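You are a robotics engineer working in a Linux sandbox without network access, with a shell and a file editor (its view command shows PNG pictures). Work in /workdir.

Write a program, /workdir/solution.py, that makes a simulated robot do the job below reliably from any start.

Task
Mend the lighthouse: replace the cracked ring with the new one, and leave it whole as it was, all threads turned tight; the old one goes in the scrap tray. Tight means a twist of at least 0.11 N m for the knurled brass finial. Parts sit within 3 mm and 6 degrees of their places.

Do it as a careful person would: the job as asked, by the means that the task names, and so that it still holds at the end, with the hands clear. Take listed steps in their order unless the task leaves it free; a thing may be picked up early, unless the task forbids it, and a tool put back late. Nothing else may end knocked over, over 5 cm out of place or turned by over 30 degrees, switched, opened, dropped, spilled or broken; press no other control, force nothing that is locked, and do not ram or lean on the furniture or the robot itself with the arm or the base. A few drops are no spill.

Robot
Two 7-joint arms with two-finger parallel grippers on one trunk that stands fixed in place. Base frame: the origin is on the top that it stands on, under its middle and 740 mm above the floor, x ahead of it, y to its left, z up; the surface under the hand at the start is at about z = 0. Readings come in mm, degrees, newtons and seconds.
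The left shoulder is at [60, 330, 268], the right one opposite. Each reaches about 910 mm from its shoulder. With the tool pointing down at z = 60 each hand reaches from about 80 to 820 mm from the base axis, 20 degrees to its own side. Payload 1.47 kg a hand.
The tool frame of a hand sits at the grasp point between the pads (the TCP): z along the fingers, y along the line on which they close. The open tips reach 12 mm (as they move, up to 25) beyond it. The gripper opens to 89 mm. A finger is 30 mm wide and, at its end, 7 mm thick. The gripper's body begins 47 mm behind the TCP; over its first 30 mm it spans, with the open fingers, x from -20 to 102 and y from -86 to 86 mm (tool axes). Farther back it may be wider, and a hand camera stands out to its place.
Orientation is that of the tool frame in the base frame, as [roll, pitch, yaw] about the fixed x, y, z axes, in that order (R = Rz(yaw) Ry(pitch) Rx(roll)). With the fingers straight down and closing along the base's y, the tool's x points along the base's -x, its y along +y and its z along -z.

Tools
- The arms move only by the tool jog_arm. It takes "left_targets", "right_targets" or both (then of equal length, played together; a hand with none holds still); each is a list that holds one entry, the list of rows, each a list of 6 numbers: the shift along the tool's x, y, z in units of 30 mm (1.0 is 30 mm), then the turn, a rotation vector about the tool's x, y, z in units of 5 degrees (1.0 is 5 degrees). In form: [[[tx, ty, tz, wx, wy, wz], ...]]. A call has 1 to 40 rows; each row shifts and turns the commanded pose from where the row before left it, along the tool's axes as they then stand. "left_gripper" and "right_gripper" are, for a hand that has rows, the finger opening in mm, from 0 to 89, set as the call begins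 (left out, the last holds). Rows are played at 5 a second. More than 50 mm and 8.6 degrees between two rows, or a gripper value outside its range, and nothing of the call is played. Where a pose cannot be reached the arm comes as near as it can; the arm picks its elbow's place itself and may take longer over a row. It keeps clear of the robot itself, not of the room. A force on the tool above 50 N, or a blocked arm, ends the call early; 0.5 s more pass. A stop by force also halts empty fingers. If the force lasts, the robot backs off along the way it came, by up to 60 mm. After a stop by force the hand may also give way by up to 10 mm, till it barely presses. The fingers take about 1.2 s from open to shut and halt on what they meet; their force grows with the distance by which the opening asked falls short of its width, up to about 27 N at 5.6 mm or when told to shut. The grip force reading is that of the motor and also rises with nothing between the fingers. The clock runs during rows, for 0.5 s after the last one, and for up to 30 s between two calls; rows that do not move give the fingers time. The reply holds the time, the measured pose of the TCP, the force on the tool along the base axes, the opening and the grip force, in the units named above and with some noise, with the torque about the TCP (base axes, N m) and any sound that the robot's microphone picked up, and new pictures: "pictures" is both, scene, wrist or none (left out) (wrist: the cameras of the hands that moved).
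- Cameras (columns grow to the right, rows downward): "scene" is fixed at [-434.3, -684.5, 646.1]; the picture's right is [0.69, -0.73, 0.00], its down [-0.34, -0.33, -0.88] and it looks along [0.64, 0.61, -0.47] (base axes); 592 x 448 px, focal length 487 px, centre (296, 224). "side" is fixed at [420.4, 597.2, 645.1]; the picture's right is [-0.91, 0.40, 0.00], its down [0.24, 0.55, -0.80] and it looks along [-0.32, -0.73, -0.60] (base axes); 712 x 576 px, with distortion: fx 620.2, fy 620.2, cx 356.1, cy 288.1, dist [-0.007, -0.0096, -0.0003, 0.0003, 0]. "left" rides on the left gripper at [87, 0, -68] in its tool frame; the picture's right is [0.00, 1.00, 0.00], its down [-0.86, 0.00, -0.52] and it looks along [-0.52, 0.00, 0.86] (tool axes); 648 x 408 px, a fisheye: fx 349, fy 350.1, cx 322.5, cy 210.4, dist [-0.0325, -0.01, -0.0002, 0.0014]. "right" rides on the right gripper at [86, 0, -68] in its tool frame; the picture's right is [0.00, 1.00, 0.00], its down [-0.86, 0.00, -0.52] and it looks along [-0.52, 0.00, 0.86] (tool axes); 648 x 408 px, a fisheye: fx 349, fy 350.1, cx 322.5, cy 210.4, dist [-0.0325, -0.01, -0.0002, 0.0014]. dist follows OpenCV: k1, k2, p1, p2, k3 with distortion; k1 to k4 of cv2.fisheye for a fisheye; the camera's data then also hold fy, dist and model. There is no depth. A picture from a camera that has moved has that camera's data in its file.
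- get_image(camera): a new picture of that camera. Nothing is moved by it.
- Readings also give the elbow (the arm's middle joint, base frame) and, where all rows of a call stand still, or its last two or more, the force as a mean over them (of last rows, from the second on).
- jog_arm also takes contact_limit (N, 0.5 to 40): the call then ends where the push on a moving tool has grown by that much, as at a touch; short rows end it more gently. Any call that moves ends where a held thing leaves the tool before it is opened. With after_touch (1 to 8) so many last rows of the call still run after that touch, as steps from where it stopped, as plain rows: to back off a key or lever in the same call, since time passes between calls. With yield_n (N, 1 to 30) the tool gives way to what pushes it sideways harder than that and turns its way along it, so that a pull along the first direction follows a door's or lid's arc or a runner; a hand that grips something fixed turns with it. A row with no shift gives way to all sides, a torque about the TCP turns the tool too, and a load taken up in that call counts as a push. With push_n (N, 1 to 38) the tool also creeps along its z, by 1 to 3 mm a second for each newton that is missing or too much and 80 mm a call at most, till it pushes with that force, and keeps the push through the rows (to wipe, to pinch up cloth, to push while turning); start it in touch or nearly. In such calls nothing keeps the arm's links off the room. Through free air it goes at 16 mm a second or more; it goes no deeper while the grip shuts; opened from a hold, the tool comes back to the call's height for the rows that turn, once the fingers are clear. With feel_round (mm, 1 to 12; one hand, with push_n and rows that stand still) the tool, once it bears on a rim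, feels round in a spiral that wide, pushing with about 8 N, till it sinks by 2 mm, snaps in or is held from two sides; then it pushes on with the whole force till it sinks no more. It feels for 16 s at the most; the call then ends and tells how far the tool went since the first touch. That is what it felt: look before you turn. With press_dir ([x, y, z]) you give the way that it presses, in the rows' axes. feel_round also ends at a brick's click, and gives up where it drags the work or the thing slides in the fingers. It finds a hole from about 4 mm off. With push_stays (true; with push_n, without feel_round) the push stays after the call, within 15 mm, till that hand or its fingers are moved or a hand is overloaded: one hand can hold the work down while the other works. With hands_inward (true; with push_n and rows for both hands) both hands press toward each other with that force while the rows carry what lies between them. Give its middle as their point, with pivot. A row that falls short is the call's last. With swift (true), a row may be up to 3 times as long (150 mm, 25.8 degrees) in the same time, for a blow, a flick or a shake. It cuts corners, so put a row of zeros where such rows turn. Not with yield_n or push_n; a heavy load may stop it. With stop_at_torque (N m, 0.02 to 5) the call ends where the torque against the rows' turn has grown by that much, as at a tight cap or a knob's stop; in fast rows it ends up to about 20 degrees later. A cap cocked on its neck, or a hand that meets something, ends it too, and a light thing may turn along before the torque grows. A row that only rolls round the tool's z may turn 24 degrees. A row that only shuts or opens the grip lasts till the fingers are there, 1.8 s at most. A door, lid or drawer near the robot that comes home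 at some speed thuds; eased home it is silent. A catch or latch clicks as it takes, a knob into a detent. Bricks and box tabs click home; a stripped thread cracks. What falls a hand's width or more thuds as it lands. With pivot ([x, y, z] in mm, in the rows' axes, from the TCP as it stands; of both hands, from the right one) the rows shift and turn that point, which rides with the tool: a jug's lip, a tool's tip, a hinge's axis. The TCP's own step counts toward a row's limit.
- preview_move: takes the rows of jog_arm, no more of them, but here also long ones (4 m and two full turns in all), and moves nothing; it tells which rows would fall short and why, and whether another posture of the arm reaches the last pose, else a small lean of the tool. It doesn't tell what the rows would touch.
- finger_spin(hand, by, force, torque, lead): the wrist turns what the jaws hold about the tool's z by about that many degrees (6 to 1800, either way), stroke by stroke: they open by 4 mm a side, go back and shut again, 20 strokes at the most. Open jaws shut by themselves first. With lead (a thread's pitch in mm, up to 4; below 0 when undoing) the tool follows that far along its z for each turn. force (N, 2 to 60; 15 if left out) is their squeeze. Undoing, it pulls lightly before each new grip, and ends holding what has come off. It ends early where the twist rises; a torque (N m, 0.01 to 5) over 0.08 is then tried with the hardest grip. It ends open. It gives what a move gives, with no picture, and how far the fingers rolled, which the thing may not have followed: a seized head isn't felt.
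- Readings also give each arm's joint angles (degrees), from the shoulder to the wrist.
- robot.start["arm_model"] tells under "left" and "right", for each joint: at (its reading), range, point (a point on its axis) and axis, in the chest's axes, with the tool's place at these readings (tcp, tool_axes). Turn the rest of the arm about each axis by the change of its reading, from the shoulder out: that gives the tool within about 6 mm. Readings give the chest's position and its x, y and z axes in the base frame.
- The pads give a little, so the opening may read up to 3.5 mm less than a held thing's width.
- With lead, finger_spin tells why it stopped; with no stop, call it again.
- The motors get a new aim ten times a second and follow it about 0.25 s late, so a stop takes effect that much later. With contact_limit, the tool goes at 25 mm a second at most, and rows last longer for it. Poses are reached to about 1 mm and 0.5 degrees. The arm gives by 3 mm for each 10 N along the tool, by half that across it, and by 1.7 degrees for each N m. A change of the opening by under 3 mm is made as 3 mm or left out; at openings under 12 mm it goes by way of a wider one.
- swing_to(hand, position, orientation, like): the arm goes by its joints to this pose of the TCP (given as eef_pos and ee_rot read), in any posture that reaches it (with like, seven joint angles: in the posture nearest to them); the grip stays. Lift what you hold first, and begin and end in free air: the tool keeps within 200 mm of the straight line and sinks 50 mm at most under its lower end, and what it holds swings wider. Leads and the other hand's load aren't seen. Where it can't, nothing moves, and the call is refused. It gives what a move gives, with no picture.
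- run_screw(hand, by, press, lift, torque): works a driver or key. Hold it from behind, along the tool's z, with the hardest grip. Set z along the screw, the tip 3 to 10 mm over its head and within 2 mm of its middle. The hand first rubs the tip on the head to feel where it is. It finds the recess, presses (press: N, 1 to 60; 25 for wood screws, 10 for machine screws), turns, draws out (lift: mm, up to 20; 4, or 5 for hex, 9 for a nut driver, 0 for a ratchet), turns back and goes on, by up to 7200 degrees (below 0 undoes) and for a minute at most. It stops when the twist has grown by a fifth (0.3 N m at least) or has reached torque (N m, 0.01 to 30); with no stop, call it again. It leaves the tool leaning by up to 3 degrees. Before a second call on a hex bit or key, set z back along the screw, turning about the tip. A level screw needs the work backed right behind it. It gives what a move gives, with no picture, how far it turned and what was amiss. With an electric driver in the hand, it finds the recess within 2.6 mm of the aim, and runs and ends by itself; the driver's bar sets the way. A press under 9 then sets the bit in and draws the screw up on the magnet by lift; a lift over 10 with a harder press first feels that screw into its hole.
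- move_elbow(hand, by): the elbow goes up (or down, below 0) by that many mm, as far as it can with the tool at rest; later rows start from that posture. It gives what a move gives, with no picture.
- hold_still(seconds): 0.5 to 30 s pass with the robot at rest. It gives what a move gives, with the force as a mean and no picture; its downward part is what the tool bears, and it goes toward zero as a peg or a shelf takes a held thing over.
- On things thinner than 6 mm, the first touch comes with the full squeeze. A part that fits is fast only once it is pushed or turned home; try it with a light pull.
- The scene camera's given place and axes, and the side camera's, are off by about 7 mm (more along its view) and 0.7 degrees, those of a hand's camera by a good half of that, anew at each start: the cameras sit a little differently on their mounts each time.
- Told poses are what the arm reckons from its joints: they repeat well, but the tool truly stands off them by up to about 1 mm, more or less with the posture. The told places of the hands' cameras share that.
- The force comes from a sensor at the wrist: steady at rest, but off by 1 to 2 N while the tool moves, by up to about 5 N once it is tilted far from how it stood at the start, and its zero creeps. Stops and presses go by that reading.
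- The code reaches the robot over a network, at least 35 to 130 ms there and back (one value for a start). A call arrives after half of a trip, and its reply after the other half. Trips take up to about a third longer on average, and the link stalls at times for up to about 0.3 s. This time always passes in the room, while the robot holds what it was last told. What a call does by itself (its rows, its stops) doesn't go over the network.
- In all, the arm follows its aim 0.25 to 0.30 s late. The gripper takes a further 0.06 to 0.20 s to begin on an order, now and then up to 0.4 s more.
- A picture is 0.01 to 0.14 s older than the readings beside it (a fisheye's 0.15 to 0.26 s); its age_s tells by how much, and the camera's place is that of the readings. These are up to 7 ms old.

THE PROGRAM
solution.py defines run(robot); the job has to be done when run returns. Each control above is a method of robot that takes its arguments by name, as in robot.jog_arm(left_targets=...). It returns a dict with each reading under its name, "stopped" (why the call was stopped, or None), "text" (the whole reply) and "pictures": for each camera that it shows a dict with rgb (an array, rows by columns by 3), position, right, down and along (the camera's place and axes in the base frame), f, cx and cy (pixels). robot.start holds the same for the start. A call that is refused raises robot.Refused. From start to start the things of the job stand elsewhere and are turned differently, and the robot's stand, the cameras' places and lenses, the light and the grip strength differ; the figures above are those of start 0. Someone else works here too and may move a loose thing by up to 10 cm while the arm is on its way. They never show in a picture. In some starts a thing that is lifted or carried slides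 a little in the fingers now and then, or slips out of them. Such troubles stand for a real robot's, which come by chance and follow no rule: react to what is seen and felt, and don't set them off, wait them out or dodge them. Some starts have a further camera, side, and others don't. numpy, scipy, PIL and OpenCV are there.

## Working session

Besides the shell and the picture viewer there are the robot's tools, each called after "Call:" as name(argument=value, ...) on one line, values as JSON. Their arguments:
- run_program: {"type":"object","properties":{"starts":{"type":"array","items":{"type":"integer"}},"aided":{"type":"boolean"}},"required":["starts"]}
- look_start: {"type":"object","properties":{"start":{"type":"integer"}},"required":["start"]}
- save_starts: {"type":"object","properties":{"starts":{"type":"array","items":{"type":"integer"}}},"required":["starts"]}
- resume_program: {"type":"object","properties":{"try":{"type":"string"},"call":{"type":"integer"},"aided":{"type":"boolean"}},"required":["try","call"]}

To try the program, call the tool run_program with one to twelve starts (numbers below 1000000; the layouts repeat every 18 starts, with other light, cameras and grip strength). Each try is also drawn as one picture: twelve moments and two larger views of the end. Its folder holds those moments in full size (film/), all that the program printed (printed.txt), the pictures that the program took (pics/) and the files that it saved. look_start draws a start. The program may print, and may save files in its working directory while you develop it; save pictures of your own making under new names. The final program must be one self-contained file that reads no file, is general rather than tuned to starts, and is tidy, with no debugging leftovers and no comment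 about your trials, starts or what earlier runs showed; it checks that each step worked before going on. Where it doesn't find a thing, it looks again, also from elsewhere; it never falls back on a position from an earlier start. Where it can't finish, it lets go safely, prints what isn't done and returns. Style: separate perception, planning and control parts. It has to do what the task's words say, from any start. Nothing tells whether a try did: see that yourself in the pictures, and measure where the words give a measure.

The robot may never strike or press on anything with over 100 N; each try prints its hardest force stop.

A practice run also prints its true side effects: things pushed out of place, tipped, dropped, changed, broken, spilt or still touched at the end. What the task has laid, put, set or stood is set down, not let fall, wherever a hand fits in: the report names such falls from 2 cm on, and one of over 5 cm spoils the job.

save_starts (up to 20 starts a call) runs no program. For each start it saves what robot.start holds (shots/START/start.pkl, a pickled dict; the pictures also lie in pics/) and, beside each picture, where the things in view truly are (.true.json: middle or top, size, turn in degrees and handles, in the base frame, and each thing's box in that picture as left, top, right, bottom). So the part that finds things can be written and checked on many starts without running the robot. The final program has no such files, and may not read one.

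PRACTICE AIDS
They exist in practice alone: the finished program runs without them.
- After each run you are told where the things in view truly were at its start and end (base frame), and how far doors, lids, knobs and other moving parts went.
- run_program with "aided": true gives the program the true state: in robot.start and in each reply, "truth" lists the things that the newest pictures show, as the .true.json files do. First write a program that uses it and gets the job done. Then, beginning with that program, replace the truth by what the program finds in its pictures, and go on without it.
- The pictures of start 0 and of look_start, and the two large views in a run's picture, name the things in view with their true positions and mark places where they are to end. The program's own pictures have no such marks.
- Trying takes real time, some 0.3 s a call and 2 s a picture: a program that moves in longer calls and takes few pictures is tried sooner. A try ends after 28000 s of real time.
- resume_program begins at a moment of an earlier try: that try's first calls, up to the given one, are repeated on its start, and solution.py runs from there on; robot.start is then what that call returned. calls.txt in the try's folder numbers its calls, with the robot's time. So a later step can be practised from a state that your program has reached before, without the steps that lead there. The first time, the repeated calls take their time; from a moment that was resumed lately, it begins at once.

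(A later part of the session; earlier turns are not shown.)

```bash
cd /workdir && cat src/d_plan.py src/e_arm.py
```

```text
# ======================================================================================
# Planning
# ======================================================================================

LOW_WAY, HIGH_WAY, REST_HEIGHT = 225.0, 345.0, 400.0    # heights of the TCP on its way
TALLEST = 290.0                                         # unknown things are taken to be this tall
MOST_ROLL = 145.0                                       # of the wrist, either way
MOST_REACH = 730.0                                      # from the shoulder to the wrist


@dataclass(eq=False)
class Thing:
    """What is known of a thing: where is 'rod', 'table', 'tray', 'hand' or 'lost'."""
    name: str
    shape: Shape
    where: str = 'lost'
    place: np.ndarray = None  # middle of its underside, as last known
    kind: Kind = None         # of a part of the lighthouse
    yaw: float = 0.0          # of the tray, or that toward which a fallen part leans
    lean: float = 0.0
    twist: float = 0.0        # how far a part is turned from the way it belongs
    shaken: bool = False      # it may have tipped over since it was last seen
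    relays: int = 0           # how often it has been set down only to be taken anew

    def block(self):
        radius, height = self.shape.radius - min(self.shape.flats), self.shape.height
        if self.lean % 180:
            return Block(self.place, np.hypot(radius, height / 2), 2 * radius)
        return Block(self.place, radius, height, self.shape.flats, self.yaw)


def new_part(name, kind, where):
    return Thing(name, kind.shape, where, kind=kind)


class Scene:
    """The things of the job and the table round them."""

    def __init__(self):
        self.rock, self.tray = Thing('lighthouse', SEA), Thing('scrap tray', TRAY)
        self.old, self.new = new_part('cracked ring', RING, 'rod'), new_part('new ring', RING, 'lost')
        self.upper = [new_part(name, kind, 'rod') for name, kind in
                      (('gallery', GALLERY), ('lantern', LANTERN), ('roof', ROOF), ('finial', FINIAL))]
        self.finial = self.upper[-1]
        self.parts = [self.old, self.new] + self.upper
        self.table = TableMap()
        self.shunned = []     # spots that turned out to be taken

    def seat(self, part):
        return at(self.rock.place, part.kind.seat)

    def place_of(self, part):
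        return self.seat(part) if part.where == 'rod' else part.place

    def stack(self):
        return [part for part in self.parts if part.where == 'rod']

    def blocks(self, without=()):
        blocks = ROBOT_BLOCKS + self.shunned
        if self.rock.place is not None and self.rock not in without:
            top = max([RING.seat] + [p.kind.seat + p.shape.height for p in self.stack()])
            blocks = blocks + [Block(self.rock.place, radius, height)
                               for radius, height in (*ROCK_STEPS, (33, top), (14, ROD_TOP))]
        return blocks + [thing.block() for thing in [self.tray] + self.parts
                         if thing.where in ('table', 'tray') and thing not in without]

    def in_tray(self, place):
        return self.tray.where == 'table' and self.tray.block().level_distance(place) < -8

    def room(self):
        """A plan of the distance to what has not been seen as table or as a known thing."""
        return self.table.room([(b.place, b.radius + np.hypot(*b.flats) + 35) for b in self.blocks()])


def hidden(eye, place):
    """Whether the robot's own trunk stands between a camera and a place."""
    line = np.linspace(eye, place + 15 * UP, 24)
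    return min(block.distance(line).min() for block in ROBOT_BLOCKS) < 8


def farthest(z):
    """How far from its shoulder a wrist reaches at this height."""
    return np.sqrt(MOST_REACH ** 2 - (z - 170) ** 2)


def raised(shoulder, stance, z, reach):
    """The stance lifted to a height and drawn in, so that the wrist stays within reach."""
    stance = stance.at_height(max(z, stance.point[2]))
    beyond = gap(stance.wrist, shoulder) - min(reach, farthest(stance.wrist[2]))
    return stance.shifted(-max(beyond, 0) * heading(azimuth(stance.wrist - shoulder)))


def parallax(place, eye, other_eye):
    """The angle between two lines of sight to a place."""
    return np.degrees(np.arccos(min(unit(eye - place) @ unit(other_eye - place), 1.0)))


def way(shoulder, stances, step, turn):
    """Stances at short intervals along a way through these, swinging round the shoulder."""
    ends = np.array([[azimuth(s.point - shoulder), gap(s.point, shoulder), s.point[2], s.az, s.tilt]
                     for s in stances])
    steps = []
    for first, last in zip(ends, ends[1:]):
        change = last - first
        length = np.linalg.norm([np.radians(change[0]) * max(first[1], last[1]), *change[1:3]])
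        count = int(np.ceil(max(length / step, np.hypot(*change[3:]) / turn)))
        steps += [Stance(shoulder + radius * heading(bearing) + z * UP, az, tilt)
                  for bearing, radius, z, az, tilt in np.linspace(first, last, count + 1)[1:]]
    return steps or list(stances[-1:])


class Chain:
    """The links of an arm. It follows its tool by the least motion of the joints, so its elbow can be foreseen."""

    def __init__(self, model, chest):
        self.zero, self.limits = np.array(model['at']), np.transpose(model['range'])
        self.points, self.axes = chest + model['point'], unit(np.array(model['axis']))
        self.tcp, self.tool = chest + model['tcp'], np.transpose(model['tool_axes'])

    def pose(self, joints):
        """A point on each joint's axis, those axes, and the origin and axes of the tool."""
        own_turns = Rotation.from_rotvec(self.axes * (joints - self.zero)[:, None], degrees=True).as_matrix()
        turn, shift, points, axes = np.eye(3), np.zeros(3), [], []
        for own, point, axis in zip(own_turns, self.points, self.axes):
            points.append(turn @ point + shift)
            axes.append(turn @ axis)
            turn = turn @ own
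            shift = points[-1] - turn @ point
        return np.array(points), np.array(axes), turn @ self.tcp + shift, turn @ self.tool

    def follow(self, joints, stances):
        """For each stance in turn: the joints, the elbow and how far the tool stays off."""
        track = []
        points, axes, origin, frame = self.pose(joints)
        for stance in stances:
            for _ in range(2):
                rates = np.vstack([np.cross(axes, origin - points).T / 1000, axes.T])
                due = np.r_[(stance.point - origin) / 1000, Rotation.from_matrix(stance.frame @ frame.T).as_rotvec()]
                step = rates.T @ np.linalg.solve(rates @ rates.T + 1e-5 * np.eye(6), due)
                joints = np.clip(joints + np.degrees(step), *self.limits)
                points, axes, origin, frame = self.pose(joints)
            track.append((joints, points[3], np.linalg.norm(stance.point - origin)))
        return [np.array(column) for column in zip(*track)]


@dataclass(frozen=True, eq=False)
class Visit:
    """How a hand goes in to a place: from ready, in free air, to goal, where it may roll by sweep."""
    arm: object
    place: np.ndarray
    ready: Stance
    goal: Stance
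    hold: Hold = None
    sweep: float = 0.0
    cost: float = 0.0

    @property
    def eye(self):
        """Where the camera is while the hand stands ready."""
        return self.ready.point + self.ready.frame @ self.arm.camera.place

    def stances(self):
        rolled = [replace(self.goal, az=self.goal.az + self.sweep * share) for share in (0.5, 1)]
        return [self.ready, self.goal] + (rolled if self.sweep else [])


def make_visit(arm, place, where, hold, az, sweep=0.0):
    """Onto the rod the hand goes straight down, onto the table along its fingers."""
    goal = hold.stance(place, az)
    back = (ROD_TOP + 24 - place[2]) * UP if where == 'rod' else -105 * goal.frame[:, 2]
    return Visit(arm, place, goal.shifted(back), goal, hold, sweep)


class Planner:
    """Chooses the arm, the way round of its hand and the spots where parts are parked."""

    def __init__(self, scene, arms, can_do):
        """can_do tells whether an arm reaches all through a visit."""
        self.scene, self.arms, self.can_do = scene, arms, can_do
        self.failed = []      # visits that went wrong, to be done in another way if there is one

    def blocks(self, arm, without=()):
        """What this arm keeps clear of: the scene, and the other hand at rest."""
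        rests = [self.resting(other) for other in self.arms if other is not arm]
        return self.scene.blocks(without) + [Block(s.point + 20 * heading(s.az) - 25 * UP, 100, 300) for s in rests]

    # ---- costs

    @staticmethod
    def stretch(arm, wrists):
        """How awkward these places of its wrist are for the arm."""
        reach, across = (np.linalg.norm((wrists - arm.shoulder * [1, side, 1])[..., :2], axis=-1) for side in (1, -1))
        cost = ((reach - 400) / 250) ** 2 + 2 * ramp(reach, 260, 160) \
            + 1.5 * ramp(across, 300, 235) + 18 * ramp(across, 235, 195)
        return np.where(reach > farthest(wrists[..., 2]), np.inf, cost)

    def strain(self, arm, stance):
        roll = abs(stance.az - arm.bearing(stance.point))
        return np.inf if roll > MOST_ROLL else 0.6 * (roll / 90) ** 2 + self.stretch(arm, stance.wrist)

    @staticmethod
    def crowding(stance, cloud, blocks, room):
        """How near the hand comes to known things, and how much of it hangs low over unknown ones."""
        points = stance.point + cloud @ stance.frame.T
        clearance = min(block.distance(points).min() for block in blocks)
        unknown = ramp(read_plan(room, points), 40, 0) * (points[:, 2] < TALLEST)
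        return np.inf if clearance < 0 else 5 * ramp(clearance, 35, 0) ** 2 + 12 * unknown.mean()

    def posture_cost(self, visit):
        """How near the joints come to their ends, and how far the elbow strays behind or beside the robot.

        No camera watches the room there, and a wall may be close.
        """
        arm = visit.arm
        route = self.route(arm, visit.ready)
        coming = way(arm.shoulder, [arm.stance] + route, 50, 12)
        joints, elbows, misses = arm.chain.follow(arm.joints, coming + way(arm.shoulder, visit.stances(), 50, 12))
        outside = np.maximum((np.vstack([arm.elbow, elbows]) - arm.shoulder) * [-1, np.sign(arm.shoulder[1]), 0], 0)
        stray = np.interp(np.linalg.norm(outside, axis=1), (130, 200, 260, 300), (0, 5, 6, 20))
        to_go = np.minimum(joints - arm.chain.limits[0], arm.chain.limits[1] - joints)[len(coming) // 2:].min()
        jerk = abs(np.diff(joints, axis=0)).max()
        return stray[len(coming):].max() + stray.max() - stray[0] \
            + 4 * ramp(to_go, 10, 0) + 2 * ramp(jerk, 25, 60) + 8 * ramp(misses.max(), 3, 12)

    def failures(self, visit):
        return sum(f.arm is visit.arm and gap(f.place, visit.place) < 25 and abs(f.goal.az - visit.goal.az) < 25
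                   for f in self.failed)

    def priced(self, visits, opening, without, extra=lambda visit: 0.0):
        """The visits that seem possible, cheapest first."""
        cloud, room = hand_points(opening), self.scene.room()
        blocks = {arm: self.blocks(arm, without) for arm in self.arms}
        priced = []
        for visit in visits:
            arm = visit.arm
            cost = max(self.strain(arm, s) for s in visit.stances()) + 5 * self.failures(visit) ** 2 + extra(visit)
            if cost < np.inf:
                cost += max(self.crowding(s, cloud, blocks[arm], room) for s in visit.stances()) \
                    + 8 * hidden(visit.eye, visit.place)
            if cost < np.inf:
                priced.append(replace(visit, cost=cost))
        return sorted(priced, key=lambda visit: visit.cost)

    @staticmethod
    def azimuths(arm, place, step=10):
        return arm.bearing(place) + np.arange(-140, 141, step)

    @staticmethod
    def changing_to(arm):
        return (0 if arm.camera.calibrated else 1.5) + (0.5 if arm.origin[2] > REST_HEIGHT - 20 else 0)

    def choose(self, options, most=np.inf):
        """The cheapest option that can be done, or None; an option is a list of visits and an extra cost."""
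        postures, verdicts = {}, {}
        queue = sorted((extra + sum(v.cost for v in visits), k, False) for k, (visits, extra) in enumerate(options))
        while queue and queue[0][0] < most and len(verdicts) < 150:
            cost, k, appraised = heapq.heappop(queue)
            visits = options[k][0]
            if not all(verdicts.get(visit, True) for visit in visits):
                continue
            if not appraised:
                postures.update({visit: self.posture_cost(visit) for visit in visits if visit not in postures})
                heapq.heappush(queue, (cost + sum(postures[visit] for visit in visits), k, True))
            elif all(verdicts.get(visit) or verdicts.setdefault(visit, self.can_do(visit)) for visit in visits):
                return options[k]
        return None

    def best(self, visits, most=np.inf):
        option = self.choose([([visit], self.changing_to(visit.arm)) for visit in visits], most)
        return option and option[0][0]

    # ---- visits to choose from

    def sweeps(self, arm, place, hold, sense):
        """Visits to the top of the rod in which the hand rolls as far as it may."""
        visits = [make_visit(arm, place, 'rod', hold, az, sense * sweep)
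                  for sweep in (180, 130, 80) for az in self.azimuths(arm, place, 20) + sense * 10]
        return self.priced(visits, 40, [self.scene.rock], lambda visit: (180 - abs(visit.sweep)) / 30)

    def picks(self, arm, part, hold):
        place = self.scene.place_of(part)
        if part is self.scene.finial and part.where == 'rod':
            return self.sweeps(arm, place, hold, +1)
        visits = [make_visit(arm, place, part.where, hold, az) for az in self.azimuths(arm, place)]
        below = {'rod': self.scene.rock, 'tray': self.scene.tray}.get(part.where)
        return self.priced(visits, part.kind.width + part.kind.spare, [part, below])

    def puts(self, arm, part, where, hold):
        """Visits that put a part on the rod or in the tray, whichever way round it comes to lie."""
        scene = self.scene
        if where == 'rod' and not hold.clears_rod():
            return []
        if part is scene.finial:
            return self.sweeps(arm, scene.seat(part), hold, -1)
        place = scene.seat(part) if where == 'rod' else at(scene.tray.place, TRAY_FLOOR)
        visits = [make_visit(arm, place, where, hold, az) for az in self.azimuths(arm, place)]
        return self.priced(visits, part.kind.width + 12, [part, scene.rock if where == 'rod' else scene.tray])

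    def fitting(self, puts, part, where, twist):
        """Those of the puts that leave the part the right way round; twist is its own less the hand's azimuth."""
        if where != 'rod' or part is self.scene.finial:
            return puts
< truncated lines 303-322 >
...     return chosen

    # ---- choices

    def pick(self, part, where):
        """How to take a part that is to go there, and whether it has to be set down and taken anew first."""
        usual = Hold.usual(part.kind)
        picks = {arm: self.picks(arm, part, usual) for arm in self.arms}
        any_picks = sum(picks.values(), [])
        if part.where != 'rod':
            any_picks += [pick for arm in self.arms for tilt in part.kind.shallow
                          for pick in self.picks(arm, part, Hold.shallow(part.kind, tilt))]
        options = [([pick], self.changing_to(pick.arm) + 60) for pick in any_picks]
        direct = []
        for arm in self.arms if where != 'table' else ():
            puts = self.puts(arm, part, where, usual)
            direct += [([pick, put], self.changing_to(arm)) for pick in picks[arm]
                       for put in self.fitting(puts, part, where, part.twist - pick.goal.az)]
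            options += [([pick, put], self.changing_to(pick.arm) + 4 + 12 * part.relays)
                        for pick in any_picks for put in puts[:4]]
        option = self.choose(direct + options)
        if option is None:
            raise Trouble(f'no hand can get at the {part.name}')
        return option[0][0], where != 'table' and not any(option is other for other in direct)

    def righting(self, part):
        """How to take a fallen part by its sides, so that tilting the hand brings it toward upright."""
        holds = [Hold.sideways(part.kind, sense * part.lean, tilt)
                 for sense in (1, -1) for tilt in np.arange(TILTS[1], TILTS[0], -10)]
        visits = []
        for hold in filter(lambda hold: hold and hold.righted()[1] < 35, holds):
            for arm in self.arms:
                bearing = arm.bearing(part.place)
                along = bearing + wrap(part.yaw + 180 * (hold.lean < 0) - bearing)
                visits += [make_visit(arm, part.place, part.where, hold, az)
                           for az in ([along] if part.lean % 180 else self.azimuths(arm, part.place, 20))]
        opening = part.kind.width + part.kind.spare
        visit = self.best(self.priced(visits, opening, [part], lambda visit: visit.hold.righted()[1] / 5))
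        if visit is None:
            raise Trouble(f'no hand can get at the fallen {part.name}')
        return visit

    def put(self, arm, part, where):
        """How to put the held part on the rod or in the tray, or None."""
        twist = part.twist - arm.taken_at
        puts = self.fitting(self.puts(arm, part, where, arm.hold), part, where, twist)
        if where == 'rod' and part is not self.scene.finial:
            puts = [replace(make_visit(arm, put.place, where, arm.hold,
                                       put.goal.az - wrap(put.goal.az + twist, part.kind.period)), cost=put.cost)
                    for put in puts]
        return self.best([put for put in puts if self.failures(put) < 2], 22 + 15 * part.relays)

    def park(self, arm, part, for_both=False):
        """How to stand the held part on the table, where this arm or both can take it again."""
        visits = [replace(make_visit(arm, spot, 'table', arm.hold, az), cost=cost)
                  for spot, cost in self.parking_spots(part, self.arms if for_both else [arm])
                  for az in self.azimuths(arm, spot, 20)]
        visit = self.best(self.priced(visits, part.kind.width + 16, [part], lambda visit: visit.cost))
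        if visit is None:
            raise Trouble(f'there is no spot to set the {part.name} down')
        return visit

    def sweep(self, arms, sense):
        """How one of these arms rolls its hand round the finial's place."""
        place, hold = self.scene.seat(self.scene.finial), Hold.usual(FINIAL)
        visit = self.best([visit for arm in arms for visit in self.sweeps(arm, place, hold, sense)])
        if visit is None:
            raise Trouble('no hand can turn above the lighthouse')
        return visit

    def lookout(self, arms, place, z, asides=(0, 60, 120, 180), eyes=()):
        """A stance from which the camera looks down at a place, from another side than these earlier eyes."""
        stances = [(arm, Stance(at(place, z) + aside * heading(az), az))
                   for arm in arms for az in self.azimuths(arm, place, 20) for aside in asides]
        visits = [Visit(arm, place, stance, stance) for arm, stance in stances]
        visits = [visit for visit in visits if all(parallax(place, visit.eye, eye) > 16 for eye in eyes)]
        return self.best(self.priced(visits, 89, (), lambda visit: gap(visit.goal.point, place) / 80))

    def resting(self, arm):
        """High up, ahead of the shoulder or as far outward as leaves room round the lighthouse."""
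        for bearing in np.sign(arm.shoulder[1]) * np.array([5.0, 20.0, 35.0]):
            point = arm.shoulder + 340 * heading(bearing) + REST_HEIGHT * UP
            if self.scene.rock.place is None or gap(point, self.scene.rock.place) > 245:
                break
        return Stance(point, bearing)

    # ---- routes

    def routes(self, arm, goal):
        """Ways to the goal: first those that keep clear of everything, from low to high, then the least tight."""
        start = arm.stance
        cloud = hand_points(arm.opening)
        if arm.part:
            origin, frame = arm.hold.pose(np.zeros(3), np.eye(3))
            cloud = np.vstack([cloud, origin + arm.part.shape.body()[::6] @ frame.T])
        blocks, room = self.blocks(arm), self.scene.room()

        def swept(stances):
            return np.vstack([s.point + cloud @ s.frame.T for s in way(arm.shoulder, stances, 25, 15)])

        def clearances(points):
            return np.array([block.distance(points).min() for block in blocks])

        wanted = np.minimum(clearances(np.vstack([swept([start]), swept([goal])])) - 3, 15)
        tight = []
        for level in (min(start.point[2], goal.point[2], LOW_WAY), 200, LOW_WAY, HIGH_WAY):
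            for reach in (np.inf, 420):
                ends = [raised(arm.shoulder, end, level, reach) for end in (start, goal)]
                across = swept(ends)
                lack = 16 - read_plan(room, across[across[:, 2] < TALLEST]).min(initial=99)
                if lack <= 0 or level == HIGH_WAY:
                    lack = max(wanted - clearances(swept([start] + ends + [goal])))
                    if lack <= 0:
                        yield ends + [goal]
                    else:
                        tight.append((lack, ends + [goal]))
        yield from (stances for _, stances in sorted(tight, key=lambda entry: entry[0]))

    def route(self, arm, goal):
        return next(self.routes(arm, goal))
# ======================================================================================
# Control: one arm
# ======================================================================================

STILL = [0.0] * 6
SIDE_STIFFNESS, PUSH_STIFFNESS = 6.7, 3.4     # of the arm, N per mm


class Arm:
    """Moves one arm, and keeps its readings and what it holds."""

    def __init__(self, robot, side):
        self.robot, self.side, self.shoulder = robot, side, SHOULDERS[side]
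        self.reply = robot.start
        self.camera = Camera(robot.start['pictures'][side], self.origin, self.frame)
        self.chain = Chain(robot.start['arm_model'][side], np.array(robot.start['chest position']))
        self.part = self.hold = None
        self.relaying = False  # the part is to be set down and taken anew
        self.taken_at = 0.0   # the hand's azimuth when it took the part
        self.way_out = None   # the stance to back off to, while the hand is in among things
        self.free_force = self._read('contact_force')

    # ---- readings

    def _read(self, name):
        return np.array(self.reply[f'{self.side}_{name}'], float)

    @property
    def origin(self):
        return self._read('eef_pos')

    @property
    def frame(self):
        return Rotation.from_euler('xyz', self._read('ee_rot'), degrees=True).as_matrix()

    @property
    def opening(self):
        return float(self._read('opening'))

    @property
    def joints(self):
        return self._read('joint angles')

    @property
    def elbow(self):
        return self._read('elbow')

    @property
    def push(self):
        """The force on the tool, less what it read in free air."""
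        return self._read('contact_force') - self.free_force

    def bearing(self, point):
        return float(azimuth(point - self.shoulder))

    @property
    def stance(self):
        frame = self.frame
        az = azimuth(np.cross(UP, frame[:, 1]))
        about = self.bearing(self.origin) + self.joints[6] * np.sign(self.shoulder[1])
        tilt = np.degrees(np.arctan2(-frame[:, 2] @ heading(az), -frame[2, 2]))
        return Stance(self.origin, about + wrap(az - about), tilt)

    def grips(self, kind, slack=4.5):
        """Whether the fingers press on such a part; slack is how much further they may have shut."""
        return -slack < self.opening - kind.width < 6 and self._read('finger_force') > 8

    def part_with(self, where):
        """Note where and which way round the held part leaves the hand; returns it."""
        part, self.part = self.part, None
        part.where, part.twist = where, part.twist + self.stance.az - self.taken_at
        part.shaken = part.shaken or where == 'lost'
        part.place = at(self.hold.pose(self.origin, self.frame)[0], TRAY_FLOOR if where == 'tray' else 0)
        return part

    # ---- moves

    def _turn_to(self, stance):
        return float(np.degrees(Rotation.from_matrix(self.frame.T @ stance.frame).magnitude()))

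    def _rows(self, stances):
        rows, origin, frame = [], self.origin, self.frame
        for stance in stances:
            turn = Rotation.from_matrix(frame.T @ stance.frame).as_rotvec(degrees=True)
            rows.append(np.r_[(stance.point - origin) @ frame / 30, turn / 5].tolist())
            origin, frame = stance.point, stance.frame
        return rows

    def _play(self, rows, opening=None, **stops):
        """Play rows; tells whether they were stopped."""
        if opening is not None:
            stops[f'{self.side}_gripper'] = float(np.clip(opening, 0, 89))
        self.reply = self.robot.jog_arm(**{f'{self.side}_targets': [rows]}, **stops)
        if self.part and not self.grips(self.part.kind):
            self.relaying = True
            if not self.grips(self.part.kind, self.part.kind.width / 2):
                raise Trouble(f'the {self.part_with("lost").name} has left the fingers')
        return bool(self.reply['stopped'])

    def reaches(self, stances):
        rows = self._rows(way(self.shoulder, [self.stance] + stances, 70, 20))
        reply = self.robot.preview_move(**{f'{self.side}_targets': [rows[:40]]})
        return 'fall short' not in reply['text']

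    def _follow(self, stances, step, opening=None, **stops):
        """Move through stances; tells whether a stop ended the move."""
        straighten = [self.stance] if self._turn_to(self.stance) > 2 else []
        steps = straighten + way(self.shoulder, [self.stance] + stances, step, 7.5)
        for k in range(0, len(steps), 38):
            if self._play(self._rows(steps[k:k + 38]) + [STILL] * 2 * (k + 38 >= len(steps)), opening, **stops):
                return True
        if np.linalg.norm(self.origin - stances[-1].point) > 6 or self._turn_to(stances[-1]) > 4:
            raise Trouble(f'the {self.side} arm fell short')
        return False

    def go(self, stances, opening=None):
        """Move through free air; an arm that meets something goes back a good bit of the way it came."""
        start = self.stance
        if self._follow(stances, 30 if self.part else 40, opening):
            self.wait(1.0)
            passed = [start] + way(self.shoulder, [start] + stances, 30, 7.5)
            k = int(np.argmin([np.linalg.norm(s.point - self.origin) + 4 * self._turn_to(s) for s in passed]))
            self._follow(passed[max(k - 8, 0):max(k, 1)][::-1], 30)
            raise Trouble(f'the {self.side} arm was stopped on its way')

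    def feel(self, goal, step=5.0, limit=5.0):
        """Move slowly toward a stance; tells whether the tool touched something."""
        return self._follow([goal], step, contact_limit=limit)

    def trim(self, goal, within=0.7):
        """Make up for the small error with which the arm lands."""
        for _ in range(2):
            if np.linalg.norm(self.origin - goal.point) > within:
                self.go([goal])

    def relieve(self, keep=0.5):
        """Give way to the push on the tool, but for a light press downward."""
        self.wait()
        for _ in range(2):
            push = self.push
            shift = at(push / SIDE_STIFFNESS, max(push[2] - keep, 0) / PUSH_STIFFNESS)
            if np.linalg.norm(shift) < 0.25:
                break
            self._play([np.r_[np.clip(shift, -4, 4) @ self.frame / 30, 0, 0, 0].tolist()] + [STILL] * 2)

    def slide(self, z, step, most=8.0):
        """Move straight up or down along the rod, giving way where it rubs; tells whether z was reached.

        Where the hand gets no further it tries again with more force, up to most.
        """
        limit = 3.5
        for _ in range(12):
            last = self.origin[2]
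            if not self.feel(self.stance.at_height(z), step, limit):
                return True
            stuck = abs(self.origin[2] - last) < 1.0
            self.relieve()
            limit, step = limit + 2 * stuck, min(step, 2.5)
            if limit > most:
                break
        return False

    def lift_elbow(self):
        """The elbow drifts sideways as the hand moves about; this brings it back over the arm."""
        stance, bearing = self.stance, self.bearing(self.origin)
        aside = (self.elbow - self.shoulder) @ heading(bearing + 90)
        if abs(aside) > 35 and abs(stance.tilt) < 5 and abs(stance.az - bearing) < 45:
            self.reply = self.robot.move_elbow(hand=self.side, by=300)

    def roll(self, angle, rise=0.0, opening=None, step=20.5, **stops):
        """Set the fingers, then turn the hand about its own axis by this much azimuth while it rises."""
        count = max(1, int(np.ceil(abs(angle) / step)))
        row = [0, 0, -rise / count / 30, 0, 0, -angle / count / 5]
        return self._play([STILL] * 2 * (opening is not None) + [row] * count + [STILL] * 2, opening, **stops)

    def set_fingers(self, opening):
        self._play([STILL] * 2, opening)

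    def wait(self, seconds=0.5):
        self.reply = self.robot.hold_still(seconds=seconds)

    def look(self):
        """A picture with the arm at rest in free air."""
        self.wait()
        self.free_force = self._read('contact_force')
        rgb = self.robot.get_image(camera=self.side)['pictures'][self.side]['rgb']
        return View(np.asarray(rgb), self.camera, self.origin, self.frame, self.opening)
```

```bash
cd /workdir && sed -n 1,420p src/f_job.py
```

```text
# ======================================================================================
# Control: the job
# ======================================================================================

SEEN, SURE = 0.2, 0.55        # agreements: enough where a thing is expected, and where it is not
ATTEMPTS = 8                  # for each step
WRINGING = ((0.09, 45), (0.125, 21), (0.15, 15), (0.15, 15))    # N m, and the turn within which each is due


class Job:
    """Does the steps in their order. Each step looks, acts and checks, and can be taken up again."""

    def __init__(self, robot):
        self.robot = robot
        self.arms = [Arm(robot, side) for side in SHOULDERS]
        self.scene = Scene()
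        self.planner = Planner(self.scene, self.arms, self.can_do)
        self.window_yaw = None    # of the cracked ring as it sat
        self.reseated = []        # parts that were taken off again because they sat high
        self.tight = False

    def steps(self):
        scene = self.scene
        return [(self.survey,)] \
            + [(self.bring, part, 'table') for part in reversed(scene.upper)] \
            + [(self.bring, scene.old, 'tray')] \
            + [(self.bring, part, 'rod') for part in [scene.new] + scene.upper] \
            + [(self.tighten,), (self.check_scrap,)]

    def attempt(self, step, *arguments):
        for _ in range(ATTEMPTS):
            try:
                self.back_off()
                return step(*arguments)
            except (Trouble, self.robot.Refused) as trouble:
                print(f'Trying again: {trouble}.')
        raise Trouble('a step failed too often')

    def unfinished(self):
        scene = self.scene
        wanted = [(scene.old, 'tray', 'in the scrap tray')] \
            + [(part, 'rod', 'on the lighthouse') for part in [scene.new] + scene.upper]
        return [f'the {part.name} is not {words}' for part, where, words in wanted if part.where != where] \
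            + ([] if self.tight else ['the finial has not been tightened'])

    # ---- moving about

    def rest(self, arm):
        goal = self.planner.resting(arm)
        if np.linalg.norm(arm.origin - goal.point) > 10 or abs(arm.stance.az - goal.az) > 10:
            routes = list(self.planner.routes(arm, goal))
            arm.go(next(filter(arm.reaches, routes), routes[0]))
            arm.lift_elbow()

    def make_way_for(self, arm):
        for other in self.arms:
            if other is not arm:
                self.rest(other)

    def can_do(self, visit):
        self.make_way_for(visit.arm)
        stances = self.planner.route(visit.arm, visit.ready) + visit.stances()[1:]
        return visit.arm.reaches(stances + [stances[-1].at_height(max(LOW_WAY, visit.ready.point[2]))])

    @contextmanager
    def trying(self, visit):
        """Remember the visit if it goes wrong, so that the planner looks for another way."""
        self.planner.failed.append(visit)
        yield
        self.planner.failed.pop()

    def travel(self, visit, opening=None):
        self.make_way_for(visit.arm)
        with self.trying(visit):
            visit.arm.go(self.planner.route(visit.arm, visit.ready), opening)
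        visit.arm.lift_elbow()

    def back_off(self):
        """Bring a hand that is in among things back to free air; it lets go of what it has not taken."""
        for arm in self.arms:
            if arm.way_out is not None:
                if arm.part is None:
                    arm.set_fingers(max(arm.opening + 12, 36))
                self.come_out(arm)

    def come_out(self, arm):
        if arm.part and gap(arm.origin, self.scene.rock.place) < 25:
            arm.relieve()
            if not arm.slide(arm.way_out.point[2], 5.0):
                raise Trouble(f'the {arm.part.name} does not come off the rod')
        elif arm.part:
            arm.go([arm.stance.at_height(arm.way_out.point[2])])
        else:
            arm.go([replace(arm.stance, point=arm.way_out.point)])
        arm.way_out = None

    # ---- looking

    def look(self, arm):
        """A new picture; the hold of a held part is read from it, and the part is then left out."""
        view = arm.look()
        if arm.part:
            hold, score = fit_held(view, arm.hold)
            if score > 0.3:
                arm.hold = hold
            view.hide(arm.part.shape, *arm.hold.pose(view.origin, view.frame))
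        elif arm.origin[2] > 150:
            self.scene.table.add(view)
        return view

    def locate(self, view, thing, reach=16.0):
        """Renew the place of a thing from a picture that should show it; returns how far it has moved."""
        yaws = thing.yaw + np.arange(-30, 31, 10) if thing.lean % 180 else None
        seen = fit_resting([view], thing.shape, thing.place, reach, thing.lean, yaws)
        moved = gap(seen.place, thing.place)
        if seen.score < (SEEN if moved < 3 else SURE):
            if cover(view, thing.shape, thing.place) > 0.7 or hidden(view.position, thing.place):
                return 0.0
            thing.where = 'lost'
            raise Trouble(f'the {thing.name} is not where it was')
        thing.place, thing.yaw = seen.place, seen.yaw
        return moved

    def find(self, thing, views=()):
        """Look from one place after another till two pictures from different sides agree on the thing."""
        around = [] if thing.place is None else [thing.place + 70 * heading(a) for a in (0, 120, 240)]
        spots = [(spot, []) for spot in around + [at((300, y), 0) for y in (0, 260, -260, 520, -520)]]
        views, hints = list(views), []
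        taken = self.scene.blocks([thing] + ([] if thing.kind is None else [self.scene.tray]))
        rests = thing.kind.rests if thing.shaken else [0]
        for _ in range(16):
            while spots and not views:
                spot, eyes = spots.pop(0)
                visit = self.planner.lookout(self.arms, spot, HIGH_WAY, eyes=eyes)
                if visit:
                    self.travel(visit, None if visit.arm.part else 89)
                    views.append(self.look(visit.arm))
            if not views:
                break
            view = views.pop(0)
            for seen in search(view, thing.shape, rests):
                if seen.score < SURE or min(block.distance(seen.place + 10 * UP) for block in taken) < 10:
                    continue
                eyes = [eye for place, eye in hints if gap(seen.place, place) < 35]
                if any(parallax(seen.place, view.position, eye) > 10 for eye in eyes):
                    thing.where = 'tray' if self.scene.in_tray(seen.place) else 'table'
                    thing.place = at(seen.place, TRAY_FLOOR if thing.where == 'tray' else 0)
                    thing.yaw, thing.lean = seen.yaw, seen.lean
                    return
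                hints.append((seen.place, view.position))
                spots.insert(0, (seen.place, eyes + [view.position]))
        raise Trouble(f'the {thing.name} is nowhere to be seen')

    def find_on_rod(self, part):
        """Whether a part that went missing over the rod has slid down it."""
        rock = self.scene.rock
        if part.kind is None or part.place is None or gap(part.place, rock.place) > 25:
            return False
        for view in self.close_views(self.arms, rock.place, 200, 2):
            self.locate(view, rock)
            if fit_on_rod(view, part.shape, rock.place, part.kind.seat).score > 0.35:
                part.where, part.shaken = 'rod', False
                return True
        return False

    def close_views(self, arms, place, z, count):
        """Pictures of a place from one side after another."""
        eyes = []
        while len(eyes) < count:
            visit = self.planner.lookout(arms, place, z, (35, 70), eyes)
            if visit is None:
                return
            self.travel(visit, 89)
            eyes.append(visit.eye)
            yield self.look(visit.arm)

    def inspect(self, part):
        """See which way up a part lies that may have tipped over."""
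        visit = self.planner.lookout(self.arms, part.place, 120, (35, 70))
        if visit is None:
            raise Trouble(f'no hand gets near the {part.name}')
        self.calibrate(visit.arm)
        views = list(self.close_views([visit.arm], part.place, 120, 3))
        seen = fit_any_rest(views, part.shape, part.place, 20, part.kind.rests) if views else None
        if seen is None or seen.score < SEEN:
            part.where = 'lost'
            raise Trouble(f'the {part.name} does not show from close by')
        part.place, part.yaw, part.lean, part.shaken = seen.place, seen.yaw, seen.lean, bool(seen.lean)

    def recover(self, thing):
        if not self.find_on_rod(thing):
            self.find(thing)
            if thing.shaken:
                self.inspect(thing)

    def survey(self):
        """Bring both hands to rest and find the lighthouse, the tray and the new ring."""
        scene = self.scene
        leftward = sum(arm.origin[1] for arm in self.arms) > 0
        for arm in self.arms if leftward else self.arms[::-1]:
            self.rest(arm)
        views = [self.look(arm) for arm in self.arms]
        for thing in (scene.rock, scene.tray, scene.new):
            if thing.where == 'lost':
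                self.find(thing, views)
        visit = self.planner.lookout(self.arms, scene.rock.place, HIGH_WAY)
        if visit:
            self.travel(visit)
            self.locate(self.look(visit.arm), scene.rock, 30)

    def calibrate(self, arm):
        """Find how the hand's camera sits on its mount, from pictures of the lighthouse from all sides."""
        if arm.camera.calibrated:
            return
        visit = self.planner.sweep([arm], +1)
        first = visit.ready.at_height(200)
        stops = [self.planner.lookout([arm], self.scene.rock.place, z, (aside,)) for z, aside in ((310, 0), (200, 100))] \
            + [replace(visit, ready=replace(first, az=first.az + share * visit.sweep)) for share in (0, 1, 0.5)]
        views = []
        for stop in filter(None, stops):
            self.travel(stop, 89)
            views.append(self.look(arm))
        stack = [part.kind for part in self.scene.stack()]
        self.scene.rock.where = 'lost'
        self.scene.rock.place = calibrate(views, self.scene.rock.place, stack[-2:] if FINIAL in stack else stack[-1:])
        self.scene.rock.where = 'table'

    def read_windows(self, ring):
        """The yaw of a ring's windows, from as many sides as it takes to be sure."""
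        votes, on_rod = np.zeros(90), ring.where == 'rod'
        for view in self.close_views(self.arms, self.scene.place_of(ring), 185 if on_rod else 130, 4):
            self.locate(view, self.scene.rock if on_rod else ring)
            votes += window_votes(view, self.scene.place_of(ring))
            if window_yaw(votes) is not None:
                return window_yaw(votes)
        print(f'The windows of the {ring.name} could not be made out.')
        return 0.0

    # ---- taking and putting

    def bring(self, part, where):
        """Get a part onto the table, into the tray or onto the rod, from wherever it is."""
        scene = self.scene
        for _ in range(12):
            if part.where == where:
                return
            arm = next((arm for arm in self.arms if arm.part is part), None)
            lost = [thing for thing in (scene.rock, scene.tray, part) if thing.where == 'lost']
            if lost:
                self.recover(lost[0])
            elif arm is None:
                self.fetch(part, where)
            else:
                self.deliver(arm, where)
        raise Trouble(f'the {part.name} has not got to its place')

    def fetch(self, part, where):
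        scene = self.scene
        if part is scene.old and self.window_yaw is None:
            self.window_yaw = self.read_windows(part)
        visit, relaying = (self.planner.righting(part), True) if part.lean else self.planner.pick(part, where)
        if part is scene.new and not relaying:
            part.twist = self.read_windows(part) - self.window_yaw
            visit, relaying = self.planner.pick(part, where)
        self.calibrate(visit.arm)
        visit.arm.relaying = relaying
        with self.trying(visit):
            self.take(visit, part)

    def deliver(self, arm, where):
        """Put the held part there, or else on the table to be taken anew."""
        part = arm.part
        visit = None if where == 'table' or arm.relaying else self.planner.put(arm, part, where)
        if visit is None:
            part.relays += where != 'table'
            visit, where = self.planner.park(arm, part, for_both=where != 'table'), 'table'
        with self.trying(visit):
            if where == 'rod':
                self.thread_on(visit)
            else:
                self.set_down(visit, where)

    def sight(self, view, part):
        """Where a part that is about to be taken stands. Glare may hide one on the rod; the fingers will tell."""
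        if part.where != 'rod':
            self.locate(view, part)
            return part.place
        self.locate(view, self.scene.rock)
        seen = fit_on_rod(view, part.shape, self.scene.rock.place, part.kind.seat)
        high = seen.score > SEEN and seen.place[2] > part.kind.seat + 1.5
        return at(self.scene.rock.place, seen.place[2] if high else part.kind.seat)

    def missed(self, part):
        """Note that a part is not where or not as the fingers expected it."""
        part.where, part.place, part.shaken = 'lost', at(self.scene.place_of(part), 0), True
        return Trouble(f'the fingers missed the {part.name}')

    def take(self, visit, part):
        """Go down round a part, grip it and lift it clear."""
        arm, kind = visit.arm, part.kind
        self.travel(visit, kind.width + kind.spare)
        place = self.sight(self.look(arm), part)
        if gap(place, visit.place) > 25:
            raise Trouble(f'the {part.name} has been moved')
        visit = make_visit(arm, place, part.where, visit.hold, visit.goal.az, visit.sweep)
        self.go_in(visit)
        if part.where != 'rod':
            self.locate(self.look(arm), part, 8)
            place = part.place
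        if visit.sweep:
            hold = self.unscrew(visit)
        else:
            arm.trim(visit.hold.stance(place, visit.goal.az))
            hold = visit.hold.taken(place, arm.origin, arm.frame)
            arm.set_fingers(kind.squeeze)
            if not arm.grips(kind):
                raise self.missed(part)
        arm.part, arm.hold, arm.taken_at = part, hold, arm.stance.az
        part.where, part.lean = 'hand', 0.0
        self.come_out(arm)

    @staticmethod
    def go_in(visit):
        """From ready to the goal, slowly wherever the hand may touch something."""
        arm = visit.arm
        arm.trim(visit.ready, 2.0)
        arm.way_out = visit.ready
        if arm.feel(visit.goal) and arm.origin[2] > visit.goal.point[2] + 2.5:
            raise Trouble('the hand touched something on its way down')

    def let_go(self, arm, where, wider):
        arm.set_fingers(arm.part_with(where).kind.width + wider)
        self.come_out(arm)

    def set_down(self, visit, where):
        """Stand the held part on the table or in the tray."""
        arm, part, scene, place = visit.arm, visit.arm.part, self.scene, visit.place
        self.travel(visit)
        view = self.look(arm)
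        if where == 'tray':
            if self.locate(view, scene.tray, 24) > 30:
                raise Trouble('the tray has been moved')
            place = at(scene.tray.place, TRAY_FLOOR)
        elif shows_something(view, place, 50):
            scene.shunned.append(Block(place, 30, 30))
            raise Trouble('the spot on the table is taken')
        visit = make_visit(arm, place, where, arm.hold, visit.goal.az)
        self.go_in(replace(visit, goal=visit.goal.shifted(7 * UP)))
        if not arm.feel(visit.goal.shifted(-8 * UP), 1.2, 2.5):
            raise Trouble(f'the {part.name} met nothing to stand on')
        arm.relieve()
        self.let_go(arm, where, 11 if where == 'tray' else 16)
        if part.shaken:
            part.where = 'lost'
        else:
            self.locate(self.look(arm), part)

    def thread_on(self, visit):
        """Lower the held part over the rod onto its seat; the finial is screwed down."""
        arm, part, scene = visit.arm, visit.arm.part, self.scene
        self.travel(visit)
        for nudge in [np.zeros(3)] * 2 + [*circle(2.0, n=6), *circle(4.0, n=10)]:
            if not nudge.any():
                self.aim(arm, part, visit.goal.az)
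            above = arm.hold.stance(at(scene.rock.place + nudge, ROD_TOP + 5), visit.goal.az)
            arm.way_out = above.shifted(19 * UP)
            arm.trim(above)
            arm.slide(above.point[2] - 17, 1.2, 4.0)
            depth = ROD_TOP - arm.hold.pose(arm.origin, arm.frame)[0][2]
            if depth > (1.5 if visit.sweep else 8):
                break
            self.come_out(arm)
        else:
            raise Trouble(f'the {part.name} does not go onto the rod')
        if visit.sweep:
            arm.part_with('rod')
            arm.roll(visit.sweep, THREAD_PITCH * visit.sweep / 360, stop_at_torque=0.1)
            arm.set_fingers(FINIAL.width + 13)
            self.come_out(arm)
            return
        seated = arm.hold.stance(scene.seat(part), visit.goal.az).point[2]
        if not (arm.slide(seated + 7, 5.0) and not arm.slide(seated - 6, 1.2, 6.0) and arm.origin[2] < seated + 4):
            raise Trouble(f'the {part.name} does not come down on its seat')
        self.let_go(arm, 'rod', part.kind.spare)
        if self.sight(self.look(arm), part)[2] > part.kind.seat + 3 and part not in self.reseated:
            self.reseated.append(part)
            self.fetch(part, 'rod')
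            raise Trouble(f'the {part.name} did not look seated')

    def aim(self, arm, part, az):
        """Hover over the rod till a picture shows the held part upright above it."""
        for _ in range(3):
            self.locate(self.look(arm), self.scene.rock)
            if arm.relaying:
                raise Trouble(f'the {part.name} has slid in the fingers')
            ready = make_visit(arm, self.scene.seat(part), 'rod', arm.hold, az).ready
            if gap(ready.point, arm.origin) < 4 and abs(ready.tilt - arm.stance.tilt) < 3:
                return
            arm.go([ready])

    def check_scrap(self):
        """See that the cracked ring still lies in the tray."""
        scene = self.scene
        self.bring(scene.old, 'tray')
        visit = self.planner.lookout(self.arms, scene.tray.place, LOW_WAY)
        if visit:
            self.travel(visit, 89)
            view = self.look(visit.arm)
            self.locate(view, scene.tray, 24)
            self.locate(view, scene.old, 24)

    # ---- the finial

    def roll_back(self, arm, goal):
        """Let go of the finial and bring the open hand round to where the next stroke begins."""
        if arm.opening < FINIAL.width + 8 or abs(goal.az - arm.stance.az) > 3:
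            rise = goal.point[2] - arm.origin[2] + arm.push[2] / PUSH_STIFFNESS
            arm.roll(goal.az - arm.stance.az, rise, FINIAL.width + 12)
        arm.trim(goal, 1.1)
```

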